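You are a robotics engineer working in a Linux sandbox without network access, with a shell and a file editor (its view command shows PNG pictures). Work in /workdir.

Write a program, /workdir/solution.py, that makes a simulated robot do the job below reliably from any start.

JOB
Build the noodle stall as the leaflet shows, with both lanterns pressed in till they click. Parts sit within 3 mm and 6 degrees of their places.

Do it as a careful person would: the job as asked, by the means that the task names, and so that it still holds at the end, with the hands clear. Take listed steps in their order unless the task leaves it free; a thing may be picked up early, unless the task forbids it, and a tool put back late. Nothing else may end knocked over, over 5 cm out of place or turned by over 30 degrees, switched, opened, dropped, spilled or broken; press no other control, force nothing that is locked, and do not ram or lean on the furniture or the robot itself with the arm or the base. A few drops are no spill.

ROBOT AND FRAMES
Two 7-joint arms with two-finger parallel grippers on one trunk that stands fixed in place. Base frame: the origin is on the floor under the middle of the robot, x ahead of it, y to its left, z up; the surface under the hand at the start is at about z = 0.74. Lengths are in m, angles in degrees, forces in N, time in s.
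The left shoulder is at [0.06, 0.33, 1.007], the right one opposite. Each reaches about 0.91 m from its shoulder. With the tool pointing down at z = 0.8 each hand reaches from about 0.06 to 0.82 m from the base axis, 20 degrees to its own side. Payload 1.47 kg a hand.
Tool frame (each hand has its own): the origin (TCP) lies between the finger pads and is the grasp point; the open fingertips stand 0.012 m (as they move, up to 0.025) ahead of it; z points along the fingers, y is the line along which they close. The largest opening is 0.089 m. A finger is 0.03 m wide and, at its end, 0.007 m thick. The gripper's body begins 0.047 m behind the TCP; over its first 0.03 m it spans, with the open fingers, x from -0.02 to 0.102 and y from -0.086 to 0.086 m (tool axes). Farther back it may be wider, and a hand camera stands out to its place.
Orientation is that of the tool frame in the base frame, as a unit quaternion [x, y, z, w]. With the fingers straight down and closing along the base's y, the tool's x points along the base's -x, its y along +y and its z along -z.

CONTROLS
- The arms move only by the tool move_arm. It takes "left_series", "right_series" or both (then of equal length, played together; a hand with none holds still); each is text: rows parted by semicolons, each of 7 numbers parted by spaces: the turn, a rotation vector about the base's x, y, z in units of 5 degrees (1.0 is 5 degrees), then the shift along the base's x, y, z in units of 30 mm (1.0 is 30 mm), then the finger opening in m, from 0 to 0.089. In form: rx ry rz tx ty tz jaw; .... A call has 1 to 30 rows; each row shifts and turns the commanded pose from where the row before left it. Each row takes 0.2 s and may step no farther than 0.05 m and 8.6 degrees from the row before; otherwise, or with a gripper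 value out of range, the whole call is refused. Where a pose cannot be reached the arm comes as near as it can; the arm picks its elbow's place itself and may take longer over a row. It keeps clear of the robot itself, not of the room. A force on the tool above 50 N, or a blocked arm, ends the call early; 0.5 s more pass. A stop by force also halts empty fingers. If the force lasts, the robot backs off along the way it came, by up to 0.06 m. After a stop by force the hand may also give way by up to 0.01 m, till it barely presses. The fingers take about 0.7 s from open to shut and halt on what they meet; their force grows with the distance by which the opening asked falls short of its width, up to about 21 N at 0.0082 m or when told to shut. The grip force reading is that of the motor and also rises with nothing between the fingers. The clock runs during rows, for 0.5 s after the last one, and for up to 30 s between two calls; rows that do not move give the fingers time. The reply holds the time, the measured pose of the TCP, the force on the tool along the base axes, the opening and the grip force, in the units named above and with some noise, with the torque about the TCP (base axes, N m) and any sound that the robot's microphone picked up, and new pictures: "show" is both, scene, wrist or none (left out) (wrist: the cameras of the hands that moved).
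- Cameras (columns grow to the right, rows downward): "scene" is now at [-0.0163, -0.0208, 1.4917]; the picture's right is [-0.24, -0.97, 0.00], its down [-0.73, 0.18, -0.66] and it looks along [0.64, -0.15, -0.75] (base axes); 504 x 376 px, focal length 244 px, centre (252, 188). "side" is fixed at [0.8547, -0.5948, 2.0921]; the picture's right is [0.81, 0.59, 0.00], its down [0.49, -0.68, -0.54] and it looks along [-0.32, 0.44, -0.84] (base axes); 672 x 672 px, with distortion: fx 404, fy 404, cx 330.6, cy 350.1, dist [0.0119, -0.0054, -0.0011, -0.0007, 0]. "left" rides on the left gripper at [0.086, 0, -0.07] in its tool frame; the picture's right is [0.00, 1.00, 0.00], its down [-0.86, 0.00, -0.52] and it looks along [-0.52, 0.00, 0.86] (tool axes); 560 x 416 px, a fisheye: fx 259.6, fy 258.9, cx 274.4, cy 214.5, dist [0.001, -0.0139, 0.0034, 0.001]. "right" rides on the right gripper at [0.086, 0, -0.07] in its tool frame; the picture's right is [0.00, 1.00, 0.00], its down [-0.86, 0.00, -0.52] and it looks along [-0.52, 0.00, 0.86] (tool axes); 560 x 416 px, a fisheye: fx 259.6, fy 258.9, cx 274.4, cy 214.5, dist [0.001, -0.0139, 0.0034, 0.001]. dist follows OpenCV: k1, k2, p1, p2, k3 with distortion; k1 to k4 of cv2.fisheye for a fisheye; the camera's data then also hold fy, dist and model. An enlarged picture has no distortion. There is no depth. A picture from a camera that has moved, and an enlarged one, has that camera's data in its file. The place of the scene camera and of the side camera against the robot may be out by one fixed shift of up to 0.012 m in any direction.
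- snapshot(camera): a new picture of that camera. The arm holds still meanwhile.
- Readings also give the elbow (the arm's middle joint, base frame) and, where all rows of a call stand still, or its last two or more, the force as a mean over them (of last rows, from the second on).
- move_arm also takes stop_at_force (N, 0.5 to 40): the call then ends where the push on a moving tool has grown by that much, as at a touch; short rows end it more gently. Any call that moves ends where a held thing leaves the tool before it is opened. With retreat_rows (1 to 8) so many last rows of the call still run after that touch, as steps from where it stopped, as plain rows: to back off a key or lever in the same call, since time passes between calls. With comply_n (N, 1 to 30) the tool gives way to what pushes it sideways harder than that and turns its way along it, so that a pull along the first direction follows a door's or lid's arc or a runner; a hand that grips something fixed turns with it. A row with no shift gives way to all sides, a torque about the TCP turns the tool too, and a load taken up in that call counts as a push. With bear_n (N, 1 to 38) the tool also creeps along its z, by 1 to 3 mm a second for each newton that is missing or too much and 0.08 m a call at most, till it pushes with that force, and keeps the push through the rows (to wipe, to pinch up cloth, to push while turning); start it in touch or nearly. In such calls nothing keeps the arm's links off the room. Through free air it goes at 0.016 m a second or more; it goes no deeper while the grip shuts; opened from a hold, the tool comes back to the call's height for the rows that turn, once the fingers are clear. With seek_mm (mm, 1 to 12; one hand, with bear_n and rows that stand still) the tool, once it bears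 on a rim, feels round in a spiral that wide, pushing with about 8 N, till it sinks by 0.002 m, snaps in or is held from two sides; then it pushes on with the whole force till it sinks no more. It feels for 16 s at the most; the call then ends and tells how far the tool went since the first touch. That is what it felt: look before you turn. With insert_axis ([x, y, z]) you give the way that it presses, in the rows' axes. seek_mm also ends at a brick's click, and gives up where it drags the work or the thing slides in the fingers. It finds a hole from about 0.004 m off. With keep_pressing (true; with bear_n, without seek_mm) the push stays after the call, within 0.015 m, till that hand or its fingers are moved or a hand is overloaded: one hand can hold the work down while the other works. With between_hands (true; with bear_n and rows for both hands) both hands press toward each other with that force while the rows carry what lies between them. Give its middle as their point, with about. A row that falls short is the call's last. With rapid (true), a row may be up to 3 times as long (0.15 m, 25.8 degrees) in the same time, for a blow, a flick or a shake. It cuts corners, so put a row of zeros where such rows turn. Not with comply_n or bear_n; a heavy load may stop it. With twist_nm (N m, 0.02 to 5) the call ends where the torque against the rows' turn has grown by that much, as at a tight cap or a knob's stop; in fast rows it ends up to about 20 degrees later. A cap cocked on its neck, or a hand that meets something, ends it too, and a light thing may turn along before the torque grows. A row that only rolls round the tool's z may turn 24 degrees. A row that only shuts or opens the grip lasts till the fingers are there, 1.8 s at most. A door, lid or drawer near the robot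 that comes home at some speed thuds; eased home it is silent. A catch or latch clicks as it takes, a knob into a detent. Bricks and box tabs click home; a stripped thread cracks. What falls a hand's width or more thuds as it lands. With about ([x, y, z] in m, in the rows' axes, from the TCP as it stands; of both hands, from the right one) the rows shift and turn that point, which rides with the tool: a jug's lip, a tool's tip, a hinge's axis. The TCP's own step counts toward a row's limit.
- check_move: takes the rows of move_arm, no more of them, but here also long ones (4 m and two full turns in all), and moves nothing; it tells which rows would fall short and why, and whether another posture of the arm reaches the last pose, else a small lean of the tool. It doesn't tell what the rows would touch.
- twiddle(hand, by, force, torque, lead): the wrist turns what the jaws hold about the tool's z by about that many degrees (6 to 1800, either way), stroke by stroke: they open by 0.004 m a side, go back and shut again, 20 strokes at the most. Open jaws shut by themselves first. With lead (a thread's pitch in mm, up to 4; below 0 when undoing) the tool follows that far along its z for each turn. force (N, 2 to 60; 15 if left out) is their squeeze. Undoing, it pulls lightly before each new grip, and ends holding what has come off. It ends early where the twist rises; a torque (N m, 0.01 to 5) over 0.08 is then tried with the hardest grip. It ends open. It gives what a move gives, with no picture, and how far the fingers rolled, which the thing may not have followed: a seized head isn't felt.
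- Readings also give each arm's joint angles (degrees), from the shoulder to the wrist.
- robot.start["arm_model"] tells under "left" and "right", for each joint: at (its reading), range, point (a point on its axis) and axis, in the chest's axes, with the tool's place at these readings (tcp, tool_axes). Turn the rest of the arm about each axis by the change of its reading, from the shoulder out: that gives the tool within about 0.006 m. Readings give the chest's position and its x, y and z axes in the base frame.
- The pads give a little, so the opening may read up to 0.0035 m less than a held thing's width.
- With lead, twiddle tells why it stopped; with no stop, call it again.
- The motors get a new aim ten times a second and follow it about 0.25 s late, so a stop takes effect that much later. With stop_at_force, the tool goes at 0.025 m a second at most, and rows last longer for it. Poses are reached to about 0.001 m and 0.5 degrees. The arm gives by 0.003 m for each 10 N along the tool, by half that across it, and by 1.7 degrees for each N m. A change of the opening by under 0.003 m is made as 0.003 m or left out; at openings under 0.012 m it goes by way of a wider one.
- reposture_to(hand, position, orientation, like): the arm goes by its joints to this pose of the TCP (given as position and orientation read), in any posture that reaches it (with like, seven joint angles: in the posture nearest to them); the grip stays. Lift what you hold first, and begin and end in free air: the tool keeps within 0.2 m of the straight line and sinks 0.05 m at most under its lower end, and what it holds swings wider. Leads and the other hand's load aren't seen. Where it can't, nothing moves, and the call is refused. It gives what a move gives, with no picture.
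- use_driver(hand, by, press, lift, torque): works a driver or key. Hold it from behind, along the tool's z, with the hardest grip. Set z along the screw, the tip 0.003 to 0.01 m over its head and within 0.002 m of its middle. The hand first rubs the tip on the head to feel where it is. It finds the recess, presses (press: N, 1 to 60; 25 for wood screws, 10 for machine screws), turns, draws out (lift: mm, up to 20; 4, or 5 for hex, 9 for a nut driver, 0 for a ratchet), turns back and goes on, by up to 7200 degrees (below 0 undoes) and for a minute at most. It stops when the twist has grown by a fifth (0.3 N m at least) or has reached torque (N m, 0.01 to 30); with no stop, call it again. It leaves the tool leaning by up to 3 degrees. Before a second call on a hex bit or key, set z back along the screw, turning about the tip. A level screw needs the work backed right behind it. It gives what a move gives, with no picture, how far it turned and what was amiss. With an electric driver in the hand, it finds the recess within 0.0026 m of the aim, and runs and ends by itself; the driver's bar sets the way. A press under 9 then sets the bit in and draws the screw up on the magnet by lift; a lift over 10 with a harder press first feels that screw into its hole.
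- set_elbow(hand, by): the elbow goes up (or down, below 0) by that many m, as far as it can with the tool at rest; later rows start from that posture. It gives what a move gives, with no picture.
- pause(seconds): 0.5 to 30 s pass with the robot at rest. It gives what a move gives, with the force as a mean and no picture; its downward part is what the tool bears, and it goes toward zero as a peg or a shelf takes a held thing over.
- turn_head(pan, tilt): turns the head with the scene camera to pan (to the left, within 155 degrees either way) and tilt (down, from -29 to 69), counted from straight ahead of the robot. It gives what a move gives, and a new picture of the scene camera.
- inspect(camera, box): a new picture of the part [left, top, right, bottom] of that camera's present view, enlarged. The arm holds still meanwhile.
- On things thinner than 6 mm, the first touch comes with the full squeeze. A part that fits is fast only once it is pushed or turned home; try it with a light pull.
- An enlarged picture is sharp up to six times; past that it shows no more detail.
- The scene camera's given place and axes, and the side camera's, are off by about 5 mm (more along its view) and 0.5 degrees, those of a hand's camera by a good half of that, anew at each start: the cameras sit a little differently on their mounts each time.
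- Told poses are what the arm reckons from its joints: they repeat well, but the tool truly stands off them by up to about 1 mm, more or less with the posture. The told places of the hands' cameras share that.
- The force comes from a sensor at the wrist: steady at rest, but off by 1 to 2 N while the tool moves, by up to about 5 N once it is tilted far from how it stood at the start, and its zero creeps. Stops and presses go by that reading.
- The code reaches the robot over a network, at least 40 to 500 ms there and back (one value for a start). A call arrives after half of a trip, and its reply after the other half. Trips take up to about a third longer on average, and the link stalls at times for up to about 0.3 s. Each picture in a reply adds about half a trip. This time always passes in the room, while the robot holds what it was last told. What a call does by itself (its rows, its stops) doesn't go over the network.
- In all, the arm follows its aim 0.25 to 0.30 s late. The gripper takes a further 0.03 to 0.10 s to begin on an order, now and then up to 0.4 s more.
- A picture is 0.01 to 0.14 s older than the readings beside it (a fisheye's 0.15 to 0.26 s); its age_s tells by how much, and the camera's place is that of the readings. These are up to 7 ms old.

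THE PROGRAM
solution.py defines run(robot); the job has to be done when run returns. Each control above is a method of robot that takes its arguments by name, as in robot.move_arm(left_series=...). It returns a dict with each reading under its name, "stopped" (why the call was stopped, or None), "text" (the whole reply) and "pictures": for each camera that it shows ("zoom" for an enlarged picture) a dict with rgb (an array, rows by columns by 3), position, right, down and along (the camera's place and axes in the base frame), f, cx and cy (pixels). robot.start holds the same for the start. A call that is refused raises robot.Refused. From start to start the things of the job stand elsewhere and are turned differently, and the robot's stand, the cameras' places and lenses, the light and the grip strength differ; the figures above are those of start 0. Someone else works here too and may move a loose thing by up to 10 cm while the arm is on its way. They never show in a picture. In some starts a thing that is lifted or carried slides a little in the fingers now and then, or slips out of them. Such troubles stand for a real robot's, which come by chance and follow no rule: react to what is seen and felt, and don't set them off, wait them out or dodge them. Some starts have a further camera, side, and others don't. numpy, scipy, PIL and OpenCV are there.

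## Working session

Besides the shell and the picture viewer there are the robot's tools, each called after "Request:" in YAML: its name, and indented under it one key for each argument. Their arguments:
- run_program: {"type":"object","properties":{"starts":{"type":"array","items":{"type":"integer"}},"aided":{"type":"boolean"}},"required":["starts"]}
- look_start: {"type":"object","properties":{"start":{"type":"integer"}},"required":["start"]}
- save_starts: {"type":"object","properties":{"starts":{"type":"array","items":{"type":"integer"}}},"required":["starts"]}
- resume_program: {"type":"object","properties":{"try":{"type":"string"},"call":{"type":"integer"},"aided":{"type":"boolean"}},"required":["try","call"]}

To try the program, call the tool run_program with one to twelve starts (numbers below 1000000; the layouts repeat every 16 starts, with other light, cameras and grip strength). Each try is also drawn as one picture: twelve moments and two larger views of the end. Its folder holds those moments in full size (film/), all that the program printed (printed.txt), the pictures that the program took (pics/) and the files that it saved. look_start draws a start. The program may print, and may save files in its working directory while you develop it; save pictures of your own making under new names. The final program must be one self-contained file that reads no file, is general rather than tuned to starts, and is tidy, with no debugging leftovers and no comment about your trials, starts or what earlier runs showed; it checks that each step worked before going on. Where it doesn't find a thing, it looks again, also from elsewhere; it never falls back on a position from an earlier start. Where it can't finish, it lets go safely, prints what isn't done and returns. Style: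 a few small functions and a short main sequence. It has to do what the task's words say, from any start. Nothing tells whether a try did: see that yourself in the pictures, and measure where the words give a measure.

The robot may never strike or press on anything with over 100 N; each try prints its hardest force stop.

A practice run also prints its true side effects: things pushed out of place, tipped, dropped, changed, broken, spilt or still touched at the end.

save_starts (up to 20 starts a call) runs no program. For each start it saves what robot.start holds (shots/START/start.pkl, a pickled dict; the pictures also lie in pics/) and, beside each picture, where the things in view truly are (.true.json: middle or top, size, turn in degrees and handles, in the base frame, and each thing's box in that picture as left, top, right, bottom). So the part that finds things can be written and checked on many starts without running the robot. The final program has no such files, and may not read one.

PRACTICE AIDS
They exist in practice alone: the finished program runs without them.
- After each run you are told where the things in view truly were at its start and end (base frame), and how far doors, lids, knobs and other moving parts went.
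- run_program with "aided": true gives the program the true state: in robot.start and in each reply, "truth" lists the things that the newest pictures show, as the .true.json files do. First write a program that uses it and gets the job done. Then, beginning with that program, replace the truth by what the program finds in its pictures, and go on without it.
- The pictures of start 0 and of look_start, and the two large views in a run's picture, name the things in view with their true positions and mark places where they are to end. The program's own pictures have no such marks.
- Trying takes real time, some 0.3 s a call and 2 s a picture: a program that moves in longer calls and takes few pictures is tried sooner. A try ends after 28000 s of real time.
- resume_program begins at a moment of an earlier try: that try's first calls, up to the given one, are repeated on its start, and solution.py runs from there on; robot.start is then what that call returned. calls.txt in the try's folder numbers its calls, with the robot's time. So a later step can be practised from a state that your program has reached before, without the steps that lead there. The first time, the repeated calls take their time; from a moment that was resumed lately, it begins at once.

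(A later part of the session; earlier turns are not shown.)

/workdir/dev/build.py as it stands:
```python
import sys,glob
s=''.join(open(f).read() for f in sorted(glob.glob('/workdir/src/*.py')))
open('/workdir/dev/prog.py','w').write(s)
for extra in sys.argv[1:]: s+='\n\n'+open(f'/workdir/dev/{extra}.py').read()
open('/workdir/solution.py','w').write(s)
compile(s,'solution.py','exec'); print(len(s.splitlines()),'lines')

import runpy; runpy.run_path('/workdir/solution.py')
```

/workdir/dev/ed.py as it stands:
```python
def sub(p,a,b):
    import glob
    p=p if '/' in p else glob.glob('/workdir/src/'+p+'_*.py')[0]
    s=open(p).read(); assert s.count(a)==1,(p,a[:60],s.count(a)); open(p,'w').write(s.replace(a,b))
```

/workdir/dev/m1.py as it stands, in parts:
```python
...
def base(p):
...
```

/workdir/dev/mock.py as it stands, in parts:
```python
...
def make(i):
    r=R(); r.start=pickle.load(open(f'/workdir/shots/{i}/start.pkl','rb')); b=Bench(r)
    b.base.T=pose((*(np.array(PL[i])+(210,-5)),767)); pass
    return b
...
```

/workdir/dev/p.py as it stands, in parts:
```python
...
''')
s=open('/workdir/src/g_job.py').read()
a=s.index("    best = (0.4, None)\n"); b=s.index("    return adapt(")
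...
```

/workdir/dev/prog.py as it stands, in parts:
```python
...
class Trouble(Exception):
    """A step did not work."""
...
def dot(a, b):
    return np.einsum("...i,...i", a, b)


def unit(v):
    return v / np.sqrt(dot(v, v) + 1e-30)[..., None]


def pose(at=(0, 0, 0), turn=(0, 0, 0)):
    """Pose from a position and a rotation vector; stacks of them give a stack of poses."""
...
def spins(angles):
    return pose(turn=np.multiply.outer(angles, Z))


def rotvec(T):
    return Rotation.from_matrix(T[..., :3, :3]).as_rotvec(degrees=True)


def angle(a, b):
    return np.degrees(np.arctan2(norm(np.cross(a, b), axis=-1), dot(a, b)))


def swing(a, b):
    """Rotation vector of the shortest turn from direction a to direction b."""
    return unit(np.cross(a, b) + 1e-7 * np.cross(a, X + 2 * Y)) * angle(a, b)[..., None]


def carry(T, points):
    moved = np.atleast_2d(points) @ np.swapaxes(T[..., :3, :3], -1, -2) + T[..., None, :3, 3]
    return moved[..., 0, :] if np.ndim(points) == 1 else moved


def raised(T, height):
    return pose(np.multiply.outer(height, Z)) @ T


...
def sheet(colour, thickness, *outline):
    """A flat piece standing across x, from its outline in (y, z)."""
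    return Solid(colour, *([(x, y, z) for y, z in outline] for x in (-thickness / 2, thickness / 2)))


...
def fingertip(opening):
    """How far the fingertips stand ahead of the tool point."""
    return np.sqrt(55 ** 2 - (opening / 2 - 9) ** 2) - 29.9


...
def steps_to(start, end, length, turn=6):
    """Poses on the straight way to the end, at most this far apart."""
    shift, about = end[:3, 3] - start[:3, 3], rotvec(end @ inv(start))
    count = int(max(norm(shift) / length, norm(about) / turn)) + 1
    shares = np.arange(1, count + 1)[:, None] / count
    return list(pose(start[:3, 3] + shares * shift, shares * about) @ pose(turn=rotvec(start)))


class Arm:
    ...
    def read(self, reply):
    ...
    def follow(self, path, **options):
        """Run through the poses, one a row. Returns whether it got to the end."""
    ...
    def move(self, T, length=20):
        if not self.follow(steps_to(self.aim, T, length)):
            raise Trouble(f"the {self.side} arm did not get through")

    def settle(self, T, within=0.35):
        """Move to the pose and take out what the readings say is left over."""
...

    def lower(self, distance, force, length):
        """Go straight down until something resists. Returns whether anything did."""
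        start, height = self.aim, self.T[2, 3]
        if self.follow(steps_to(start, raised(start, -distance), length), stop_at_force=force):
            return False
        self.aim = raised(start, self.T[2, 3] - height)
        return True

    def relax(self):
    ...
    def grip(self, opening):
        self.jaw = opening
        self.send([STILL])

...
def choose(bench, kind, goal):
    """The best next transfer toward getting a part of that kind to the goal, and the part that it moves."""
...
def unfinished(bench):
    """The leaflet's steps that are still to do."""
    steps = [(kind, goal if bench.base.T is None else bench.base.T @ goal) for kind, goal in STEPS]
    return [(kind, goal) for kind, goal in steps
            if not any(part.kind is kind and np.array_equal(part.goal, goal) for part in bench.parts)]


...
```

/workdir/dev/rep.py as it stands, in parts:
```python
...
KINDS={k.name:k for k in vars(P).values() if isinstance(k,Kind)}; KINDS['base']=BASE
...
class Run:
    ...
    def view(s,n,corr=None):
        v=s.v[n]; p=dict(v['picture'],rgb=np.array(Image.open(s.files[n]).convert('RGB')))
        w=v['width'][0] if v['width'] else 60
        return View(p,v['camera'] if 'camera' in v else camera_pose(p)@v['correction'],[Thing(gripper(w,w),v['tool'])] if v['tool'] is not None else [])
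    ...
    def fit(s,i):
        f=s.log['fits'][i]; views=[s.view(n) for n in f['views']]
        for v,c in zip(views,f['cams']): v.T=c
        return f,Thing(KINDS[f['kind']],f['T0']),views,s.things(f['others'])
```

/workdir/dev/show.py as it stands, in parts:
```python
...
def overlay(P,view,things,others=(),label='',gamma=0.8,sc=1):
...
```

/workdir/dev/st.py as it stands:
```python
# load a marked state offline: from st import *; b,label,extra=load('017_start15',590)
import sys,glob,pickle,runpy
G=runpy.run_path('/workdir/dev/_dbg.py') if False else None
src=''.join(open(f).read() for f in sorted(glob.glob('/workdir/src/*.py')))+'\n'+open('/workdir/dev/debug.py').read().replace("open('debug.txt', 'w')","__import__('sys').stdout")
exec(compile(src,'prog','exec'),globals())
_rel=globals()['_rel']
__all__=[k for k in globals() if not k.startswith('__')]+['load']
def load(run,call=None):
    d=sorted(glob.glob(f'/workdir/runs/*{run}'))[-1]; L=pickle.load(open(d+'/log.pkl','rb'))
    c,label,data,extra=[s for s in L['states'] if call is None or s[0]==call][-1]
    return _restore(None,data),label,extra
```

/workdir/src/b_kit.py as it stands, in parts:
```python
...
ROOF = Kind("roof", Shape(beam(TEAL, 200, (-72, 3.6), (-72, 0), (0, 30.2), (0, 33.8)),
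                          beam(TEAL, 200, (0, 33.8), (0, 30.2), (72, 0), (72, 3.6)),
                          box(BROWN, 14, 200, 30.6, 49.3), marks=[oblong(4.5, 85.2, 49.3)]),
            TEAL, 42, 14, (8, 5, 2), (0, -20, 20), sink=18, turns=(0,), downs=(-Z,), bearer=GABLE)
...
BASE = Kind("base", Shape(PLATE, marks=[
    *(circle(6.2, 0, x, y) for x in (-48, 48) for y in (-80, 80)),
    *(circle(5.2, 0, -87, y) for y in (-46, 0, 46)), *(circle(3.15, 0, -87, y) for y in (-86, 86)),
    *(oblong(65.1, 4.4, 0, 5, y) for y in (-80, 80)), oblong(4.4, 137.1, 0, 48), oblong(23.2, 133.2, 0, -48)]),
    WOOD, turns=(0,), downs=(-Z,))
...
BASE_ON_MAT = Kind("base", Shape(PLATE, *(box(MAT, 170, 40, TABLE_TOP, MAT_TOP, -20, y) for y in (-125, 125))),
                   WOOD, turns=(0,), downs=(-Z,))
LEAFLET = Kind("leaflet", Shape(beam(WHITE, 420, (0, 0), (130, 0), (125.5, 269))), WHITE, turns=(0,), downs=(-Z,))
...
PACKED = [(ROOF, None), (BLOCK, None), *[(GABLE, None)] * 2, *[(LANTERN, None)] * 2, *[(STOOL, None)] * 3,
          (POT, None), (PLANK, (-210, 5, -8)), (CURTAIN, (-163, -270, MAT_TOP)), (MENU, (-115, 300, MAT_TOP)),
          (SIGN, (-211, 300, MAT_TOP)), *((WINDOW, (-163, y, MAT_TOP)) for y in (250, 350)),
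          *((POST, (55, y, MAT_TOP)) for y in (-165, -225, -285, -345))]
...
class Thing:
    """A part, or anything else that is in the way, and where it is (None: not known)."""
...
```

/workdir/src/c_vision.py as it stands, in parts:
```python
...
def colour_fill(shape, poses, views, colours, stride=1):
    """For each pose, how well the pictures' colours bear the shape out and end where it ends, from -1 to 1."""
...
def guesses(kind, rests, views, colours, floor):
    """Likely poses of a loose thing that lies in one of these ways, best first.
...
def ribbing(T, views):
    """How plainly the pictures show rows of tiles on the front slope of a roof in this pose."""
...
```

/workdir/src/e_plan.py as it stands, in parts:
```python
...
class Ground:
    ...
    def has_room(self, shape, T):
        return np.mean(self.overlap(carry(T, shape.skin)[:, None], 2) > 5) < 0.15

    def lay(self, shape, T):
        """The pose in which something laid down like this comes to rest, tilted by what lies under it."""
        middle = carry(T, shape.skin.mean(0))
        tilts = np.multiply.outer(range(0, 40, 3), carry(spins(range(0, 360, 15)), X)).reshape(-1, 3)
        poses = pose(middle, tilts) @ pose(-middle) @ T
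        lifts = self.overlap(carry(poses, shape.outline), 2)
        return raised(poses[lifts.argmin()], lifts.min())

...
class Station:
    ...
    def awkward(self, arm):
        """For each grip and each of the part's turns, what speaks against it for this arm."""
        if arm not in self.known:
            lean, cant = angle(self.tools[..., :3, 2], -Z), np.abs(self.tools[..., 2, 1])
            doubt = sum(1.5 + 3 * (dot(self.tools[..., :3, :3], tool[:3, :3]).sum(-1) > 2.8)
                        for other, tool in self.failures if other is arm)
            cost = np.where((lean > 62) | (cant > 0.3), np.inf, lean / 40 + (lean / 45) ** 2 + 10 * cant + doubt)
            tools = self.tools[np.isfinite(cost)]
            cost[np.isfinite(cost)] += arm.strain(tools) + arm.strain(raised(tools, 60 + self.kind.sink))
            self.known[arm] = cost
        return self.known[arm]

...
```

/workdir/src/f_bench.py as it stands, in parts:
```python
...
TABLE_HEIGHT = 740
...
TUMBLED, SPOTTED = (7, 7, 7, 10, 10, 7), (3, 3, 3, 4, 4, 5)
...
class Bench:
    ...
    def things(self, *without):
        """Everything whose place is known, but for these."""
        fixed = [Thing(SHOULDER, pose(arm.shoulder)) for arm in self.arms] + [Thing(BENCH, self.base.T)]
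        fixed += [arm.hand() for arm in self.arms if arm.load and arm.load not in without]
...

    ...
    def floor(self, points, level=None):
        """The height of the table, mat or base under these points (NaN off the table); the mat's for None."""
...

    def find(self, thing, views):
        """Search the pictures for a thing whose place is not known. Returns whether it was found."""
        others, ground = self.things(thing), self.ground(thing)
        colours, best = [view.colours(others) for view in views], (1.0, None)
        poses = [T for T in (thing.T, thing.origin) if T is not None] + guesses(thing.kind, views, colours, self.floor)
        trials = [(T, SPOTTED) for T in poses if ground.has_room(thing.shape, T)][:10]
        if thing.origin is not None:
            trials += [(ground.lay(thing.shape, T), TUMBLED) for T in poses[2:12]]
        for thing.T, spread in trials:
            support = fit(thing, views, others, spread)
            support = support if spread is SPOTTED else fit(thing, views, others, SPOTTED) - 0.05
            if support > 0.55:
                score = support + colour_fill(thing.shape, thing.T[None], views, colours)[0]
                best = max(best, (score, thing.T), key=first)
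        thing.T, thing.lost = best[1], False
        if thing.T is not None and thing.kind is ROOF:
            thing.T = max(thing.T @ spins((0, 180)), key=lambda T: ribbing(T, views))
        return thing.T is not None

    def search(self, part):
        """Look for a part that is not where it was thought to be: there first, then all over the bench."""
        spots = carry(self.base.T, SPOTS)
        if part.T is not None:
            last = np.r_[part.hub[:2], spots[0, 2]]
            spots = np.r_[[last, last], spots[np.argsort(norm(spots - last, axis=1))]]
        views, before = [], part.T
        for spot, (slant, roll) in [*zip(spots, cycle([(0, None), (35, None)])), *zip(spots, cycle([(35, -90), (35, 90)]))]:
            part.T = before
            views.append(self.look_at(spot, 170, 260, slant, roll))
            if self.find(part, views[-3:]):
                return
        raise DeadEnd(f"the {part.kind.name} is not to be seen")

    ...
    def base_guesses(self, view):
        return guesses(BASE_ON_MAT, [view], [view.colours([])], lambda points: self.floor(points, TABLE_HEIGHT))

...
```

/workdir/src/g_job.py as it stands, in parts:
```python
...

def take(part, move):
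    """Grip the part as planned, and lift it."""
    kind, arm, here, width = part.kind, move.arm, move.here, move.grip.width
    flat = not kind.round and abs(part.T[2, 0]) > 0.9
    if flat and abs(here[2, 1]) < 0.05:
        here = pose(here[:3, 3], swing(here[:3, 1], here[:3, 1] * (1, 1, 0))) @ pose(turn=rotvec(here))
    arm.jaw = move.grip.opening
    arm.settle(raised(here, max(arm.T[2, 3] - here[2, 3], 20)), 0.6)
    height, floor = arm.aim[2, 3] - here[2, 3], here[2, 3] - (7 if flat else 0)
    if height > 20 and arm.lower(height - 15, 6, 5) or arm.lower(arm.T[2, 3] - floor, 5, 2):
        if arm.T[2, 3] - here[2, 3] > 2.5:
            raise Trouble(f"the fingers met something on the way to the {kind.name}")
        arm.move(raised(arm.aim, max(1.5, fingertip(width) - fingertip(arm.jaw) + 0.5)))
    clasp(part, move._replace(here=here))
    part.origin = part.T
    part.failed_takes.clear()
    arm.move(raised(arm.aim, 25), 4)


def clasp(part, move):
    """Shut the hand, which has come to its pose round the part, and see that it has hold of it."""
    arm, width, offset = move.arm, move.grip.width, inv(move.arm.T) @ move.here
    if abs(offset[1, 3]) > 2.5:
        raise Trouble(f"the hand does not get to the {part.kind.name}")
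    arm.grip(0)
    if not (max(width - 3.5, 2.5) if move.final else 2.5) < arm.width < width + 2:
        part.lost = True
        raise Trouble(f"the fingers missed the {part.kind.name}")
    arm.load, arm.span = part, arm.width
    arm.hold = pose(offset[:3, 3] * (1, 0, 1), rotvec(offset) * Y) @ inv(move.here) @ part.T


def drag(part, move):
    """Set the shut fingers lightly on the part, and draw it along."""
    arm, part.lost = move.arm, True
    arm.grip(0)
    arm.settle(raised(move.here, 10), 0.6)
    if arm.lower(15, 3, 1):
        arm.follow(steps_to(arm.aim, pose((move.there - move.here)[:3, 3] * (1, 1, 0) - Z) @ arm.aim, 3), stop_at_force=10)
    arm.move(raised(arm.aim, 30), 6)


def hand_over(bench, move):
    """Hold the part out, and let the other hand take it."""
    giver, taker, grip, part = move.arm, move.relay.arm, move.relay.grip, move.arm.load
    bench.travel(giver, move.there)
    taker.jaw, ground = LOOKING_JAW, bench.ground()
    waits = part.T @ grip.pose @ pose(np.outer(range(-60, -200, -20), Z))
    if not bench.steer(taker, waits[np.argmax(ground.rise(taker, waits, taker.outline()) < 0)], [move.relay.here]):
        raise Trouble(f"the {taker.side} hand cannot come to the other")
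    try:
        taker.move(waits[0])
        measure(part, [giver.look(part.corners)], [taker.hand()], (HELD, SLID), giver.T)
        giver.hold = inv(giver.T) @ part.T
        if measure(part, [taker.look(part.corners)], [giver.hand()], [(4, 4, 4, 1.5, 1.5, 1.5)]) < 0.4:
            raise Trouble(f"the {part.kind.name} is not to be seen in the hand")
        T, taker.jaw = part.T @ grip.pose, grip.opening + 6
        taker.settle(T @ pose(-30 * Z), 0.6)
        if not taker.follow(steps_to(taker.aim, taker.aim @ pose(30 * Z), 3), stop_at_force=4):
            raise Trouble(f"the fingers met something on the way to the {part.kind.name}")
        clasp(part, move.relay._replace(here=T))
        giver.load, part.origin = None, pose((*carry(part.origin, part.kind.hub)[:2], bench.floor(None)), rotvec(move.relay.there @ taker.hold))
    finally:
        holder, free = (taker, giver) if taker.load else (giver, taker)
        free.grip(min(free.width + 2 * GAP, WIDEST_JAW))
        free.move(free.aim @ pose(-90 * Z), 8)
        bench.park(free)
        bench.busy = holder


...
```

```bash
cd /workdir/dev; python3 - <<'E'
from ed import sub
s=open('/workdir/src/f_bench.py').read()
a=s.index('    def find(self'); b=s.index('    def search(')
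s=s[:a]+'''    def find(self, part, views):
        """Search the pictures for a part whose place is not known. Returns whether it was found."""
        kind, others, ground, fell = part.kind, self.things(part), self.ground(part), part.origin is not None
        colours, best = [view.colours(others) for view in views], (1.0, None)
        poses = guesses(kind, kind.rests + kind.leans * (fell and len(views) > 1), views, colours, self.floor)
        trials = [(T, SPOTTED) for T in (part.T, part.origin, *poses) if T is not None and ground.has_room(part.shape, T)][:10]
        if fell:
            trials += [(T if ground.has_room(part.shape, T) else ground.lay(part.shape, T), TUMBLED) for T in poses[:12]]
        for part.T, spread in trials:
            support = fit(part, views, others, spread)
            support = support if spread is SPOTTED else fit(part, views, others, SPOTTED) - 0.05
            if support > 0.55 and np.isfinite(self.floor(carry(part.T, part.shape.skin))).mean() > 0.7:
                best = max(best, (support + colour_fill(part.shape, part.T[None], views, colours)[0], part.T), key=first)
        part.T, part.lost = best[1], False
        if part.T is not None and kind is ROOF:
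            part.T = max(part.T @ spins((0, 180)), key=lambda T: ribbing(T, views))
        return part.T is not None

'''+s[b:]
open('/workdir/src/f_bench.py','w').write(s)
sub('f','guesses(BASE_ON_MAT, [view], [view.colours([])], lambda points: self.floor(points, TABLE_HEIGHT))','guesses(BASE_ON_MAT, BASE_ON_MAT.rests, [view], [view.colours([])],\n                       lambda points: self.floor(points, TABLE_HEIGHT))')
E
python3 build.py; cat > rf.py <<'E'
# rf.py RUN FIND#...: run find again offline (as for a dropped part); overlays to v.png
from rep import *
import mock
r=Run(sys.argv[1]); ims=[]
for i in map(int,sys.argv[2:]):
    f=r.log['finds'][i]; views=[r.view(n) for n in f['views']]; K=KINDS[f['kind']]
    others=r.things(f['others']); b=mock.make(r.start%16); b.base.T=[t for t in others if t.kind is BASE][0].T; b.leaflet.T=[t for t in others if t.kind is LEAFLET][0].T
    b.parts=[t for t in others if t.kind in [k for k,_ in PACKED]]; part=Thing(K); part.origin=pose((0,0,-500)); B=inv(b.base.T)
    log=[]; old=P.fit
    def spy(t,v,o,s,*a,**k):
        r_=old(t,v,o,s,*a,**k); log.append((r_,t.T)); return r_
    P.fit=spy; t=time.time(); ok=b.find(part,views); P.fit=old
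    colours=[v.colours(others) for v in views]
    print(i,K.name,f['views'],ok,f'{time.time()-t:.0f}s',ok and (carry(B@part.T,K.middle),(B@part.T)[:3,2]))
    for s,T in sorted(log,key=lambda e:-e[0])[:3]: print('    ',f'{s:.2f}',colour_fill(K.shape,T[None],views,colours),carry(B@T,K.middle).round(),(B@T)[:3,2])
    ims.append(overlay(P,views[-1],[part],others+[part],str(i)))
sheet(ims,4,sc=0.7)
E
python3 rf.py 030_start36 2 3 4 12 13
```

```text
1717 lines
2 menu wall [22] False 2s False
     0.63 [-0.1] [ 226. -102.   40.] [-0.7 -0.3 -0.6]
     0.59 [0.1] [-138.  280.   36.] [ 0.8  0.  -0.6]
     0.58 [0.1] [203. -86.  44.] [-0.8  0.1 -0.7]
3 menu wall [22, 23] True 7s (array([-128.5,  280.1,   25.1]), array([-0.7, -0. ,  0.7]))
     0.93 [0.6] [-129.  280.   25.] [-0.7 -0.   0.7]
     0.92 [0.6] [-128.  280.   25.] [-0.7 -0.   0.7]
     0.92 [0.5] [-128.  280.   25.] [-0.7 -0.   0.7]
4 menu wall [22, 23, 24] True 8s (array([-128.6,  280.1,   24.6]), array([-0.7, -0. ,  0.7]))
     0.94 [0.6] [-129.  280.   25.] [-0.7 -0.   0.7]
     0.93 [0.6] [-129.  280.   25.] [-0.7 -0.   0.7]
     0.93 [0.6] [-129.  280.   25.] [-0.7 -0.   0.7]
12 menu wall [30, 31, 32] True 7s (array([-128.4,  280. ,   26.2]), array([-0.7, -0. ,  0.7]))
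     0.95 [0.6] [-128.  280.   26.] [-0.7 -0.   0.7]
     0.95 [0.6] [-128.  280.   26.] [-0.7 -0.   0.7]
     0.95 [0.6] [-128.  280.   26.] [-0.7 -0.   0.7]
13 menu wall [34] False 2s False
     0.39 [0.3] [-290.  285.  -15.] [-1.   0.1 -0.3]
     0.36 [0.3] [-283.  247.  -18.] [ 1.  -0.  -0.1]
     0.36 [0.4] [-283.  -55.   -4.] [1.  0.  0.2]
```

```bash
cd /workdir/dev; python3 - <<'E'
from ed import sub
sub('d','''    def lower(self, distance, force, length):
        """Go straight down until something resists. Returns whether anything did."""
        start, height = self.aim, self.T[2, 3]
        if self.follow(steps_to(start, raised(start, -distance), length), stop_at_force=force):
            return False
        self.aim = raised(start, self.T[2, 3] - height)
        return True
''','''    def lower(self, distance, force, length, way=-Z):
        """Go straight down, or that way, until something resists. Returns whether anything did."""
        start, before = self.aim, self.T
        if self.follow(steps_to(start, pose(distance * way) @ start, length), stop_at_force=force):
            return False
        self.aim = pose(dot((self.T - before)[:3, 3], way) * way) @ start
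        return True
''')
sub('e','''cost = np.where((lean > 62) | (cant > 0.3), np.inf,''','''cost = np.where((lean > 62) | (cant > 0.3) & self.kind.round, np.inf,''')
s=open('/workdir/src/g_job.py').read()
a=s.index('def take('); b=s.index('def clasp(')
s=s[:a]+'''def take(part, move):
    """Grip the part as planned, and lift it. For one that lies flat, the fingertips first feel for the floor."""
    arm, here, flat = move.arm, move.here, not part.kind.round and abs(part.T[2, 0]) > 0.9
    if flat and abs(here[2, 1]) < 0.05:
        here = pose(here[:3, 3], swing(here[:3, 1], here[:3, 1] * (1, 1, 0))) @ pose(turn=rotvec(here))
    way, gap = (here[:3, 2], 25) if abs(here[2, 1]) > 0.3 else (-Z, 15)
    entry, arm.jaw = pose(-gap * way) @ here, move.grip.opening
    arm.settle(raised(entry, max(arm.T[2, 3] - entry[2, 3], 5)), 0.6)

    def left():
        return dot((here - arm.T)[:3, 3], way)

    if arm.lower(arm.aim[2, 3] - entry[2, 3], 6, 5) or arm.lower(left() + 7 * flat, 5, 2, way):
        if left() > 2.5:
            raise Trouble(f"the fingers met something on the way to the {part.kind.name}")
        arm.move(pose(-max(1.5, fingertip(move.grip.width) - fingertip(arm.jaw) + 0.5) * way) @ arm.aim)
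    clasp(part, move._replace(here=here))
    part.origin = part.T
    part.failed_takes.clear()
    arm.move(raised(arm.aim, 25), 4)


'''+s[b:]
open('/workdir/src/g_job.py','w').write(s)
sub('g','''        if not taker.follow(steps_to(taker.aim, taker.aim @ pose(30 * Z), 3), stop_at_force=4):''','''        if taker.lower(30, 4, 3, T[:3, 2]):''')
sub('g','''        arm.follow(steps_to(arm.aim, pose((move.there - move.here)[:3, 3] * (1, 1, 0) - Z) @ arm.aim, 3), stop_at_force=10)''','''        shift = (move.there - move.here)[:3, 3] * (1, 1, 0) - Z
        arm.lower(norm(shift), 10, 3, unit(shift))''')
E
ls cache | head -20; cat sv.py | head -40; ls ../runs | tr '\n' ' '
```

```text
0.pkl
12.pkl
3.pkl
5.pkl
7.pkl
# sv.py RUN...: redo the survey's finds offline and compare with the truth
from rep import *
import mock,json
def truth(lay):
    L={}
    for f in glob.glob(f'/workdir/shots/{lay}/pics/*.true.json'):
        for t in json.load(open(f))['things']: L[(t['name'],*t['centre'])]=t
    return list(L.values())
NAMES={'stool':'stool','counter block':'block','gable beam':'gable','pot':'pot'}
def survey(name,show=False):
    r=Run(name); f=r.log['finds'][0]; views=[r.view(n) for n in f['views']]
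    others=r.things(f['others']); b=mock.make(r.start%16); b.base.T=[t for t in others if t.kind is BASE][0].T; b.leaflet.T=([t.T for t in others if t.kind is LEAFLET]+[None])[0]
    for part,(_,rack) in zip(b.parts,PACKED): part.T=rack and b.base.T@pose(rack)
    TR=truth(r.start%16); out=[]; t0=time.time()
    for part in b.parts:
        if part.T is None:
            ok=b.find(part,views); k=part.kind
            if not ok: out.append(f'{k.name}: MISSING'); continue
            mid=carry(part.T,(k.shape.corners.min(0)+k.shape.corners.max(0))/2)
            d=min([norm(mid-np.array(t['centre'])*1000) for t in TR if NAMES.get(k.name,'?') in t['name']],default=-1)
            s=fit(Thing(k,part.T),views,b.things(part),STEADY); c=colour_fill(k.shape,part.T[None],views,[v.colours(b.things(part)) for v in views])[0]
            out.append(f"{k.name[:5]} {s:.2f}/{c:.2f}"+(f" OFF{d:.0f}" if d>6 else ''))
    print(name,f'{time.time()-t0:.0f}s',', '.join(out),flush=True); return r,b,views
if __name__=='__main__':
    for n in sys.argv[1:]: survey(n)
002_start15 003_start15 004_start5 005_start5 006_start15 007_start5 008_start5 009_start0 009_start12 009_start2 009_start5 010_start12 010_start2 011_start3 012_start0 012_start12 012_start3 012_start7 013_start15 014_start15 015_start15 016_start15 016_start5 017_start15 018_start15 019_start15 020_start15 021_start15 022_start15 023_start16 023_start17 023_start18 023_start19 024_start18 024_start20 024_start21 024_start22 025_start18 025_start21 026_start24 026_start25 026_start26 026_start27 027_start24 028_start24 029_start32 029_start33 029_start35 029_start36 030_start36 
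```

```bash
cd /workdir/dev; python3 build.py >/dev/null; cat > ps.py <<'E'
# ps.py RUN...: the planner's choices through a whole build, from the state after the survey
import st; from st import *
import time,os
G=choose.__globals__; G['_say']=lambda *a:None
if os.environ.get('NOSKEW'):
    old=G['makeshift_grips']
    @lru_cache(None)
    def mg(kind): return [g for g in old(kind) if not kind.round or abs(g.pose[2,1])<0.05]
    G['makeshift_grips']=mg
for run in sys.argv[1:]:
    d=sorted(glob.glob(f'/workdir/runs/*{run}'))[-1]; L=pickle.load(open(d+'/log.pkl','rb')); c=[s[0] for s in L['states'] if s[1]=='step'][0]
    b,_,_=load(run,c); out=[]; t=time.time()
    if any(p.T is None for p in b.parts): print(run,'missing parts'); continue
    for kind,goal in unfinished(b):
        for i in range(4):
            try: m,part=choose(b,kind,goal)
            except DeadEnd: out.append(f'{kind.name} DEAD'); break
            if m.final:
                if m.cost>12: out.append(f'{kind.name} {m.cost:.0f}')
                part.T=part.goal=goal; break
            skew=m.grip and part.kind.round and abs(m.grip.pose[2,1])>0.05
            out.append(f"[{part.kind.name} {'drag' if not m.grip else 'relay' if m.relay else 'aside'}{' SKEW' if skew else ''} {m.cost:.0f}]")
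            T=m.there@inv(m.here)@part.T
            if m.grip:
                rest=min(part.kind.stages,key=lambda s:angle(s[0][2,:3],T[2,:3]))
                T=raised(T,-3)@inv(rest[0])@rest[1]
            part.T=T
    print(run,f'{time.time()-t:.0f}s',*out,flush=True)
E
(NOSKEW=1 timeout 560 python3 ps.py 029_start32 029_start33 025_start18 029_start35 029_start36 > o1.txt 2>&1 &  NOSKEW=1 timeout 560 python3 ps.py 025_start21 024_start22 026_start24 026_start25 026_start26 026_start27 > o2.txt 2>&1; wait); cat o1.txt o2.txt
```

```text
029_start32 94s [post aside 21] [lantern aside 24] [roof aside 8]
029_start33 23s [lantern aside 22]
025_start18 27s [stool aside 15] [lantern aside 26]
029_start35 32s stool 13 [lantern aside 12] lantern 16
029_start36 21s [lantern aside 19] [roof aside 6]
025_start21 69s [lantern aside 14]
024_start22 47s [pot aside 16] [lantern aside 11] [lantern aside 18]
026_start24 18s
026_start25 18s [lantern aside 13]
026_start26 21s [lantern aside 19]
026_start27 17s
```

```bash
cd /workdir; ls; ls src dev; wc -l src/*.py
```

```text
all_scene.png
dev
pics
runs
shots
solution.py
src
start0
truth_all.txt
v.png
v1.png
dev:
_d.py
_r.py
base5.pkl
build.py
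cache
debug.py
drop.py
dropper.py
droprun.py
e1.py
e2.py
e3.py
e4.py
e5.py
e6.py
ed.py
end.py
explib.py
fits.py
goon.py
lg.py
m1.py
m2.py
m3.py
m4.py
m5.py
m6.py
m7.py
m8.py
meas.py
mk.py
mock.py
mont.py
o1.txt
o2.txt
p.py
par.py
prog.py
ps.py
rep.py
resume.py
rf.py
show.py
src_ctx7
st.py
sv.py
t1.py
t10.py
t11.py
t12.py
t13.py
t14.py
t15.py
t16.py
t17.py
t2.py
t20.py
t21.py
t22.py
t23.py
t24.py
t25.py
t26.py
t27.py
t28.py
t29.py
t3.py
t30.py
t31.py
t32.py
t33.py
t34.py
t4.py
t40.py
t41.py
t42.py
t5.py
t6.py
t7.py
t8.py
t9.py
x.py
x1.py
x2.py

src:
a_geometry.py
b_kit.py
c_vision.py
d_arm.py
e_plan.py
f_bench.py
g_job.py
  187 src/a_geometry.py
  173 src/b_kit.py
  284 src/c_vision.py
  247 src/d_arm.py
  305 src/e_plan.py
  209 src/f_bench.py
  316 src/g_job.py
 1721 total
```

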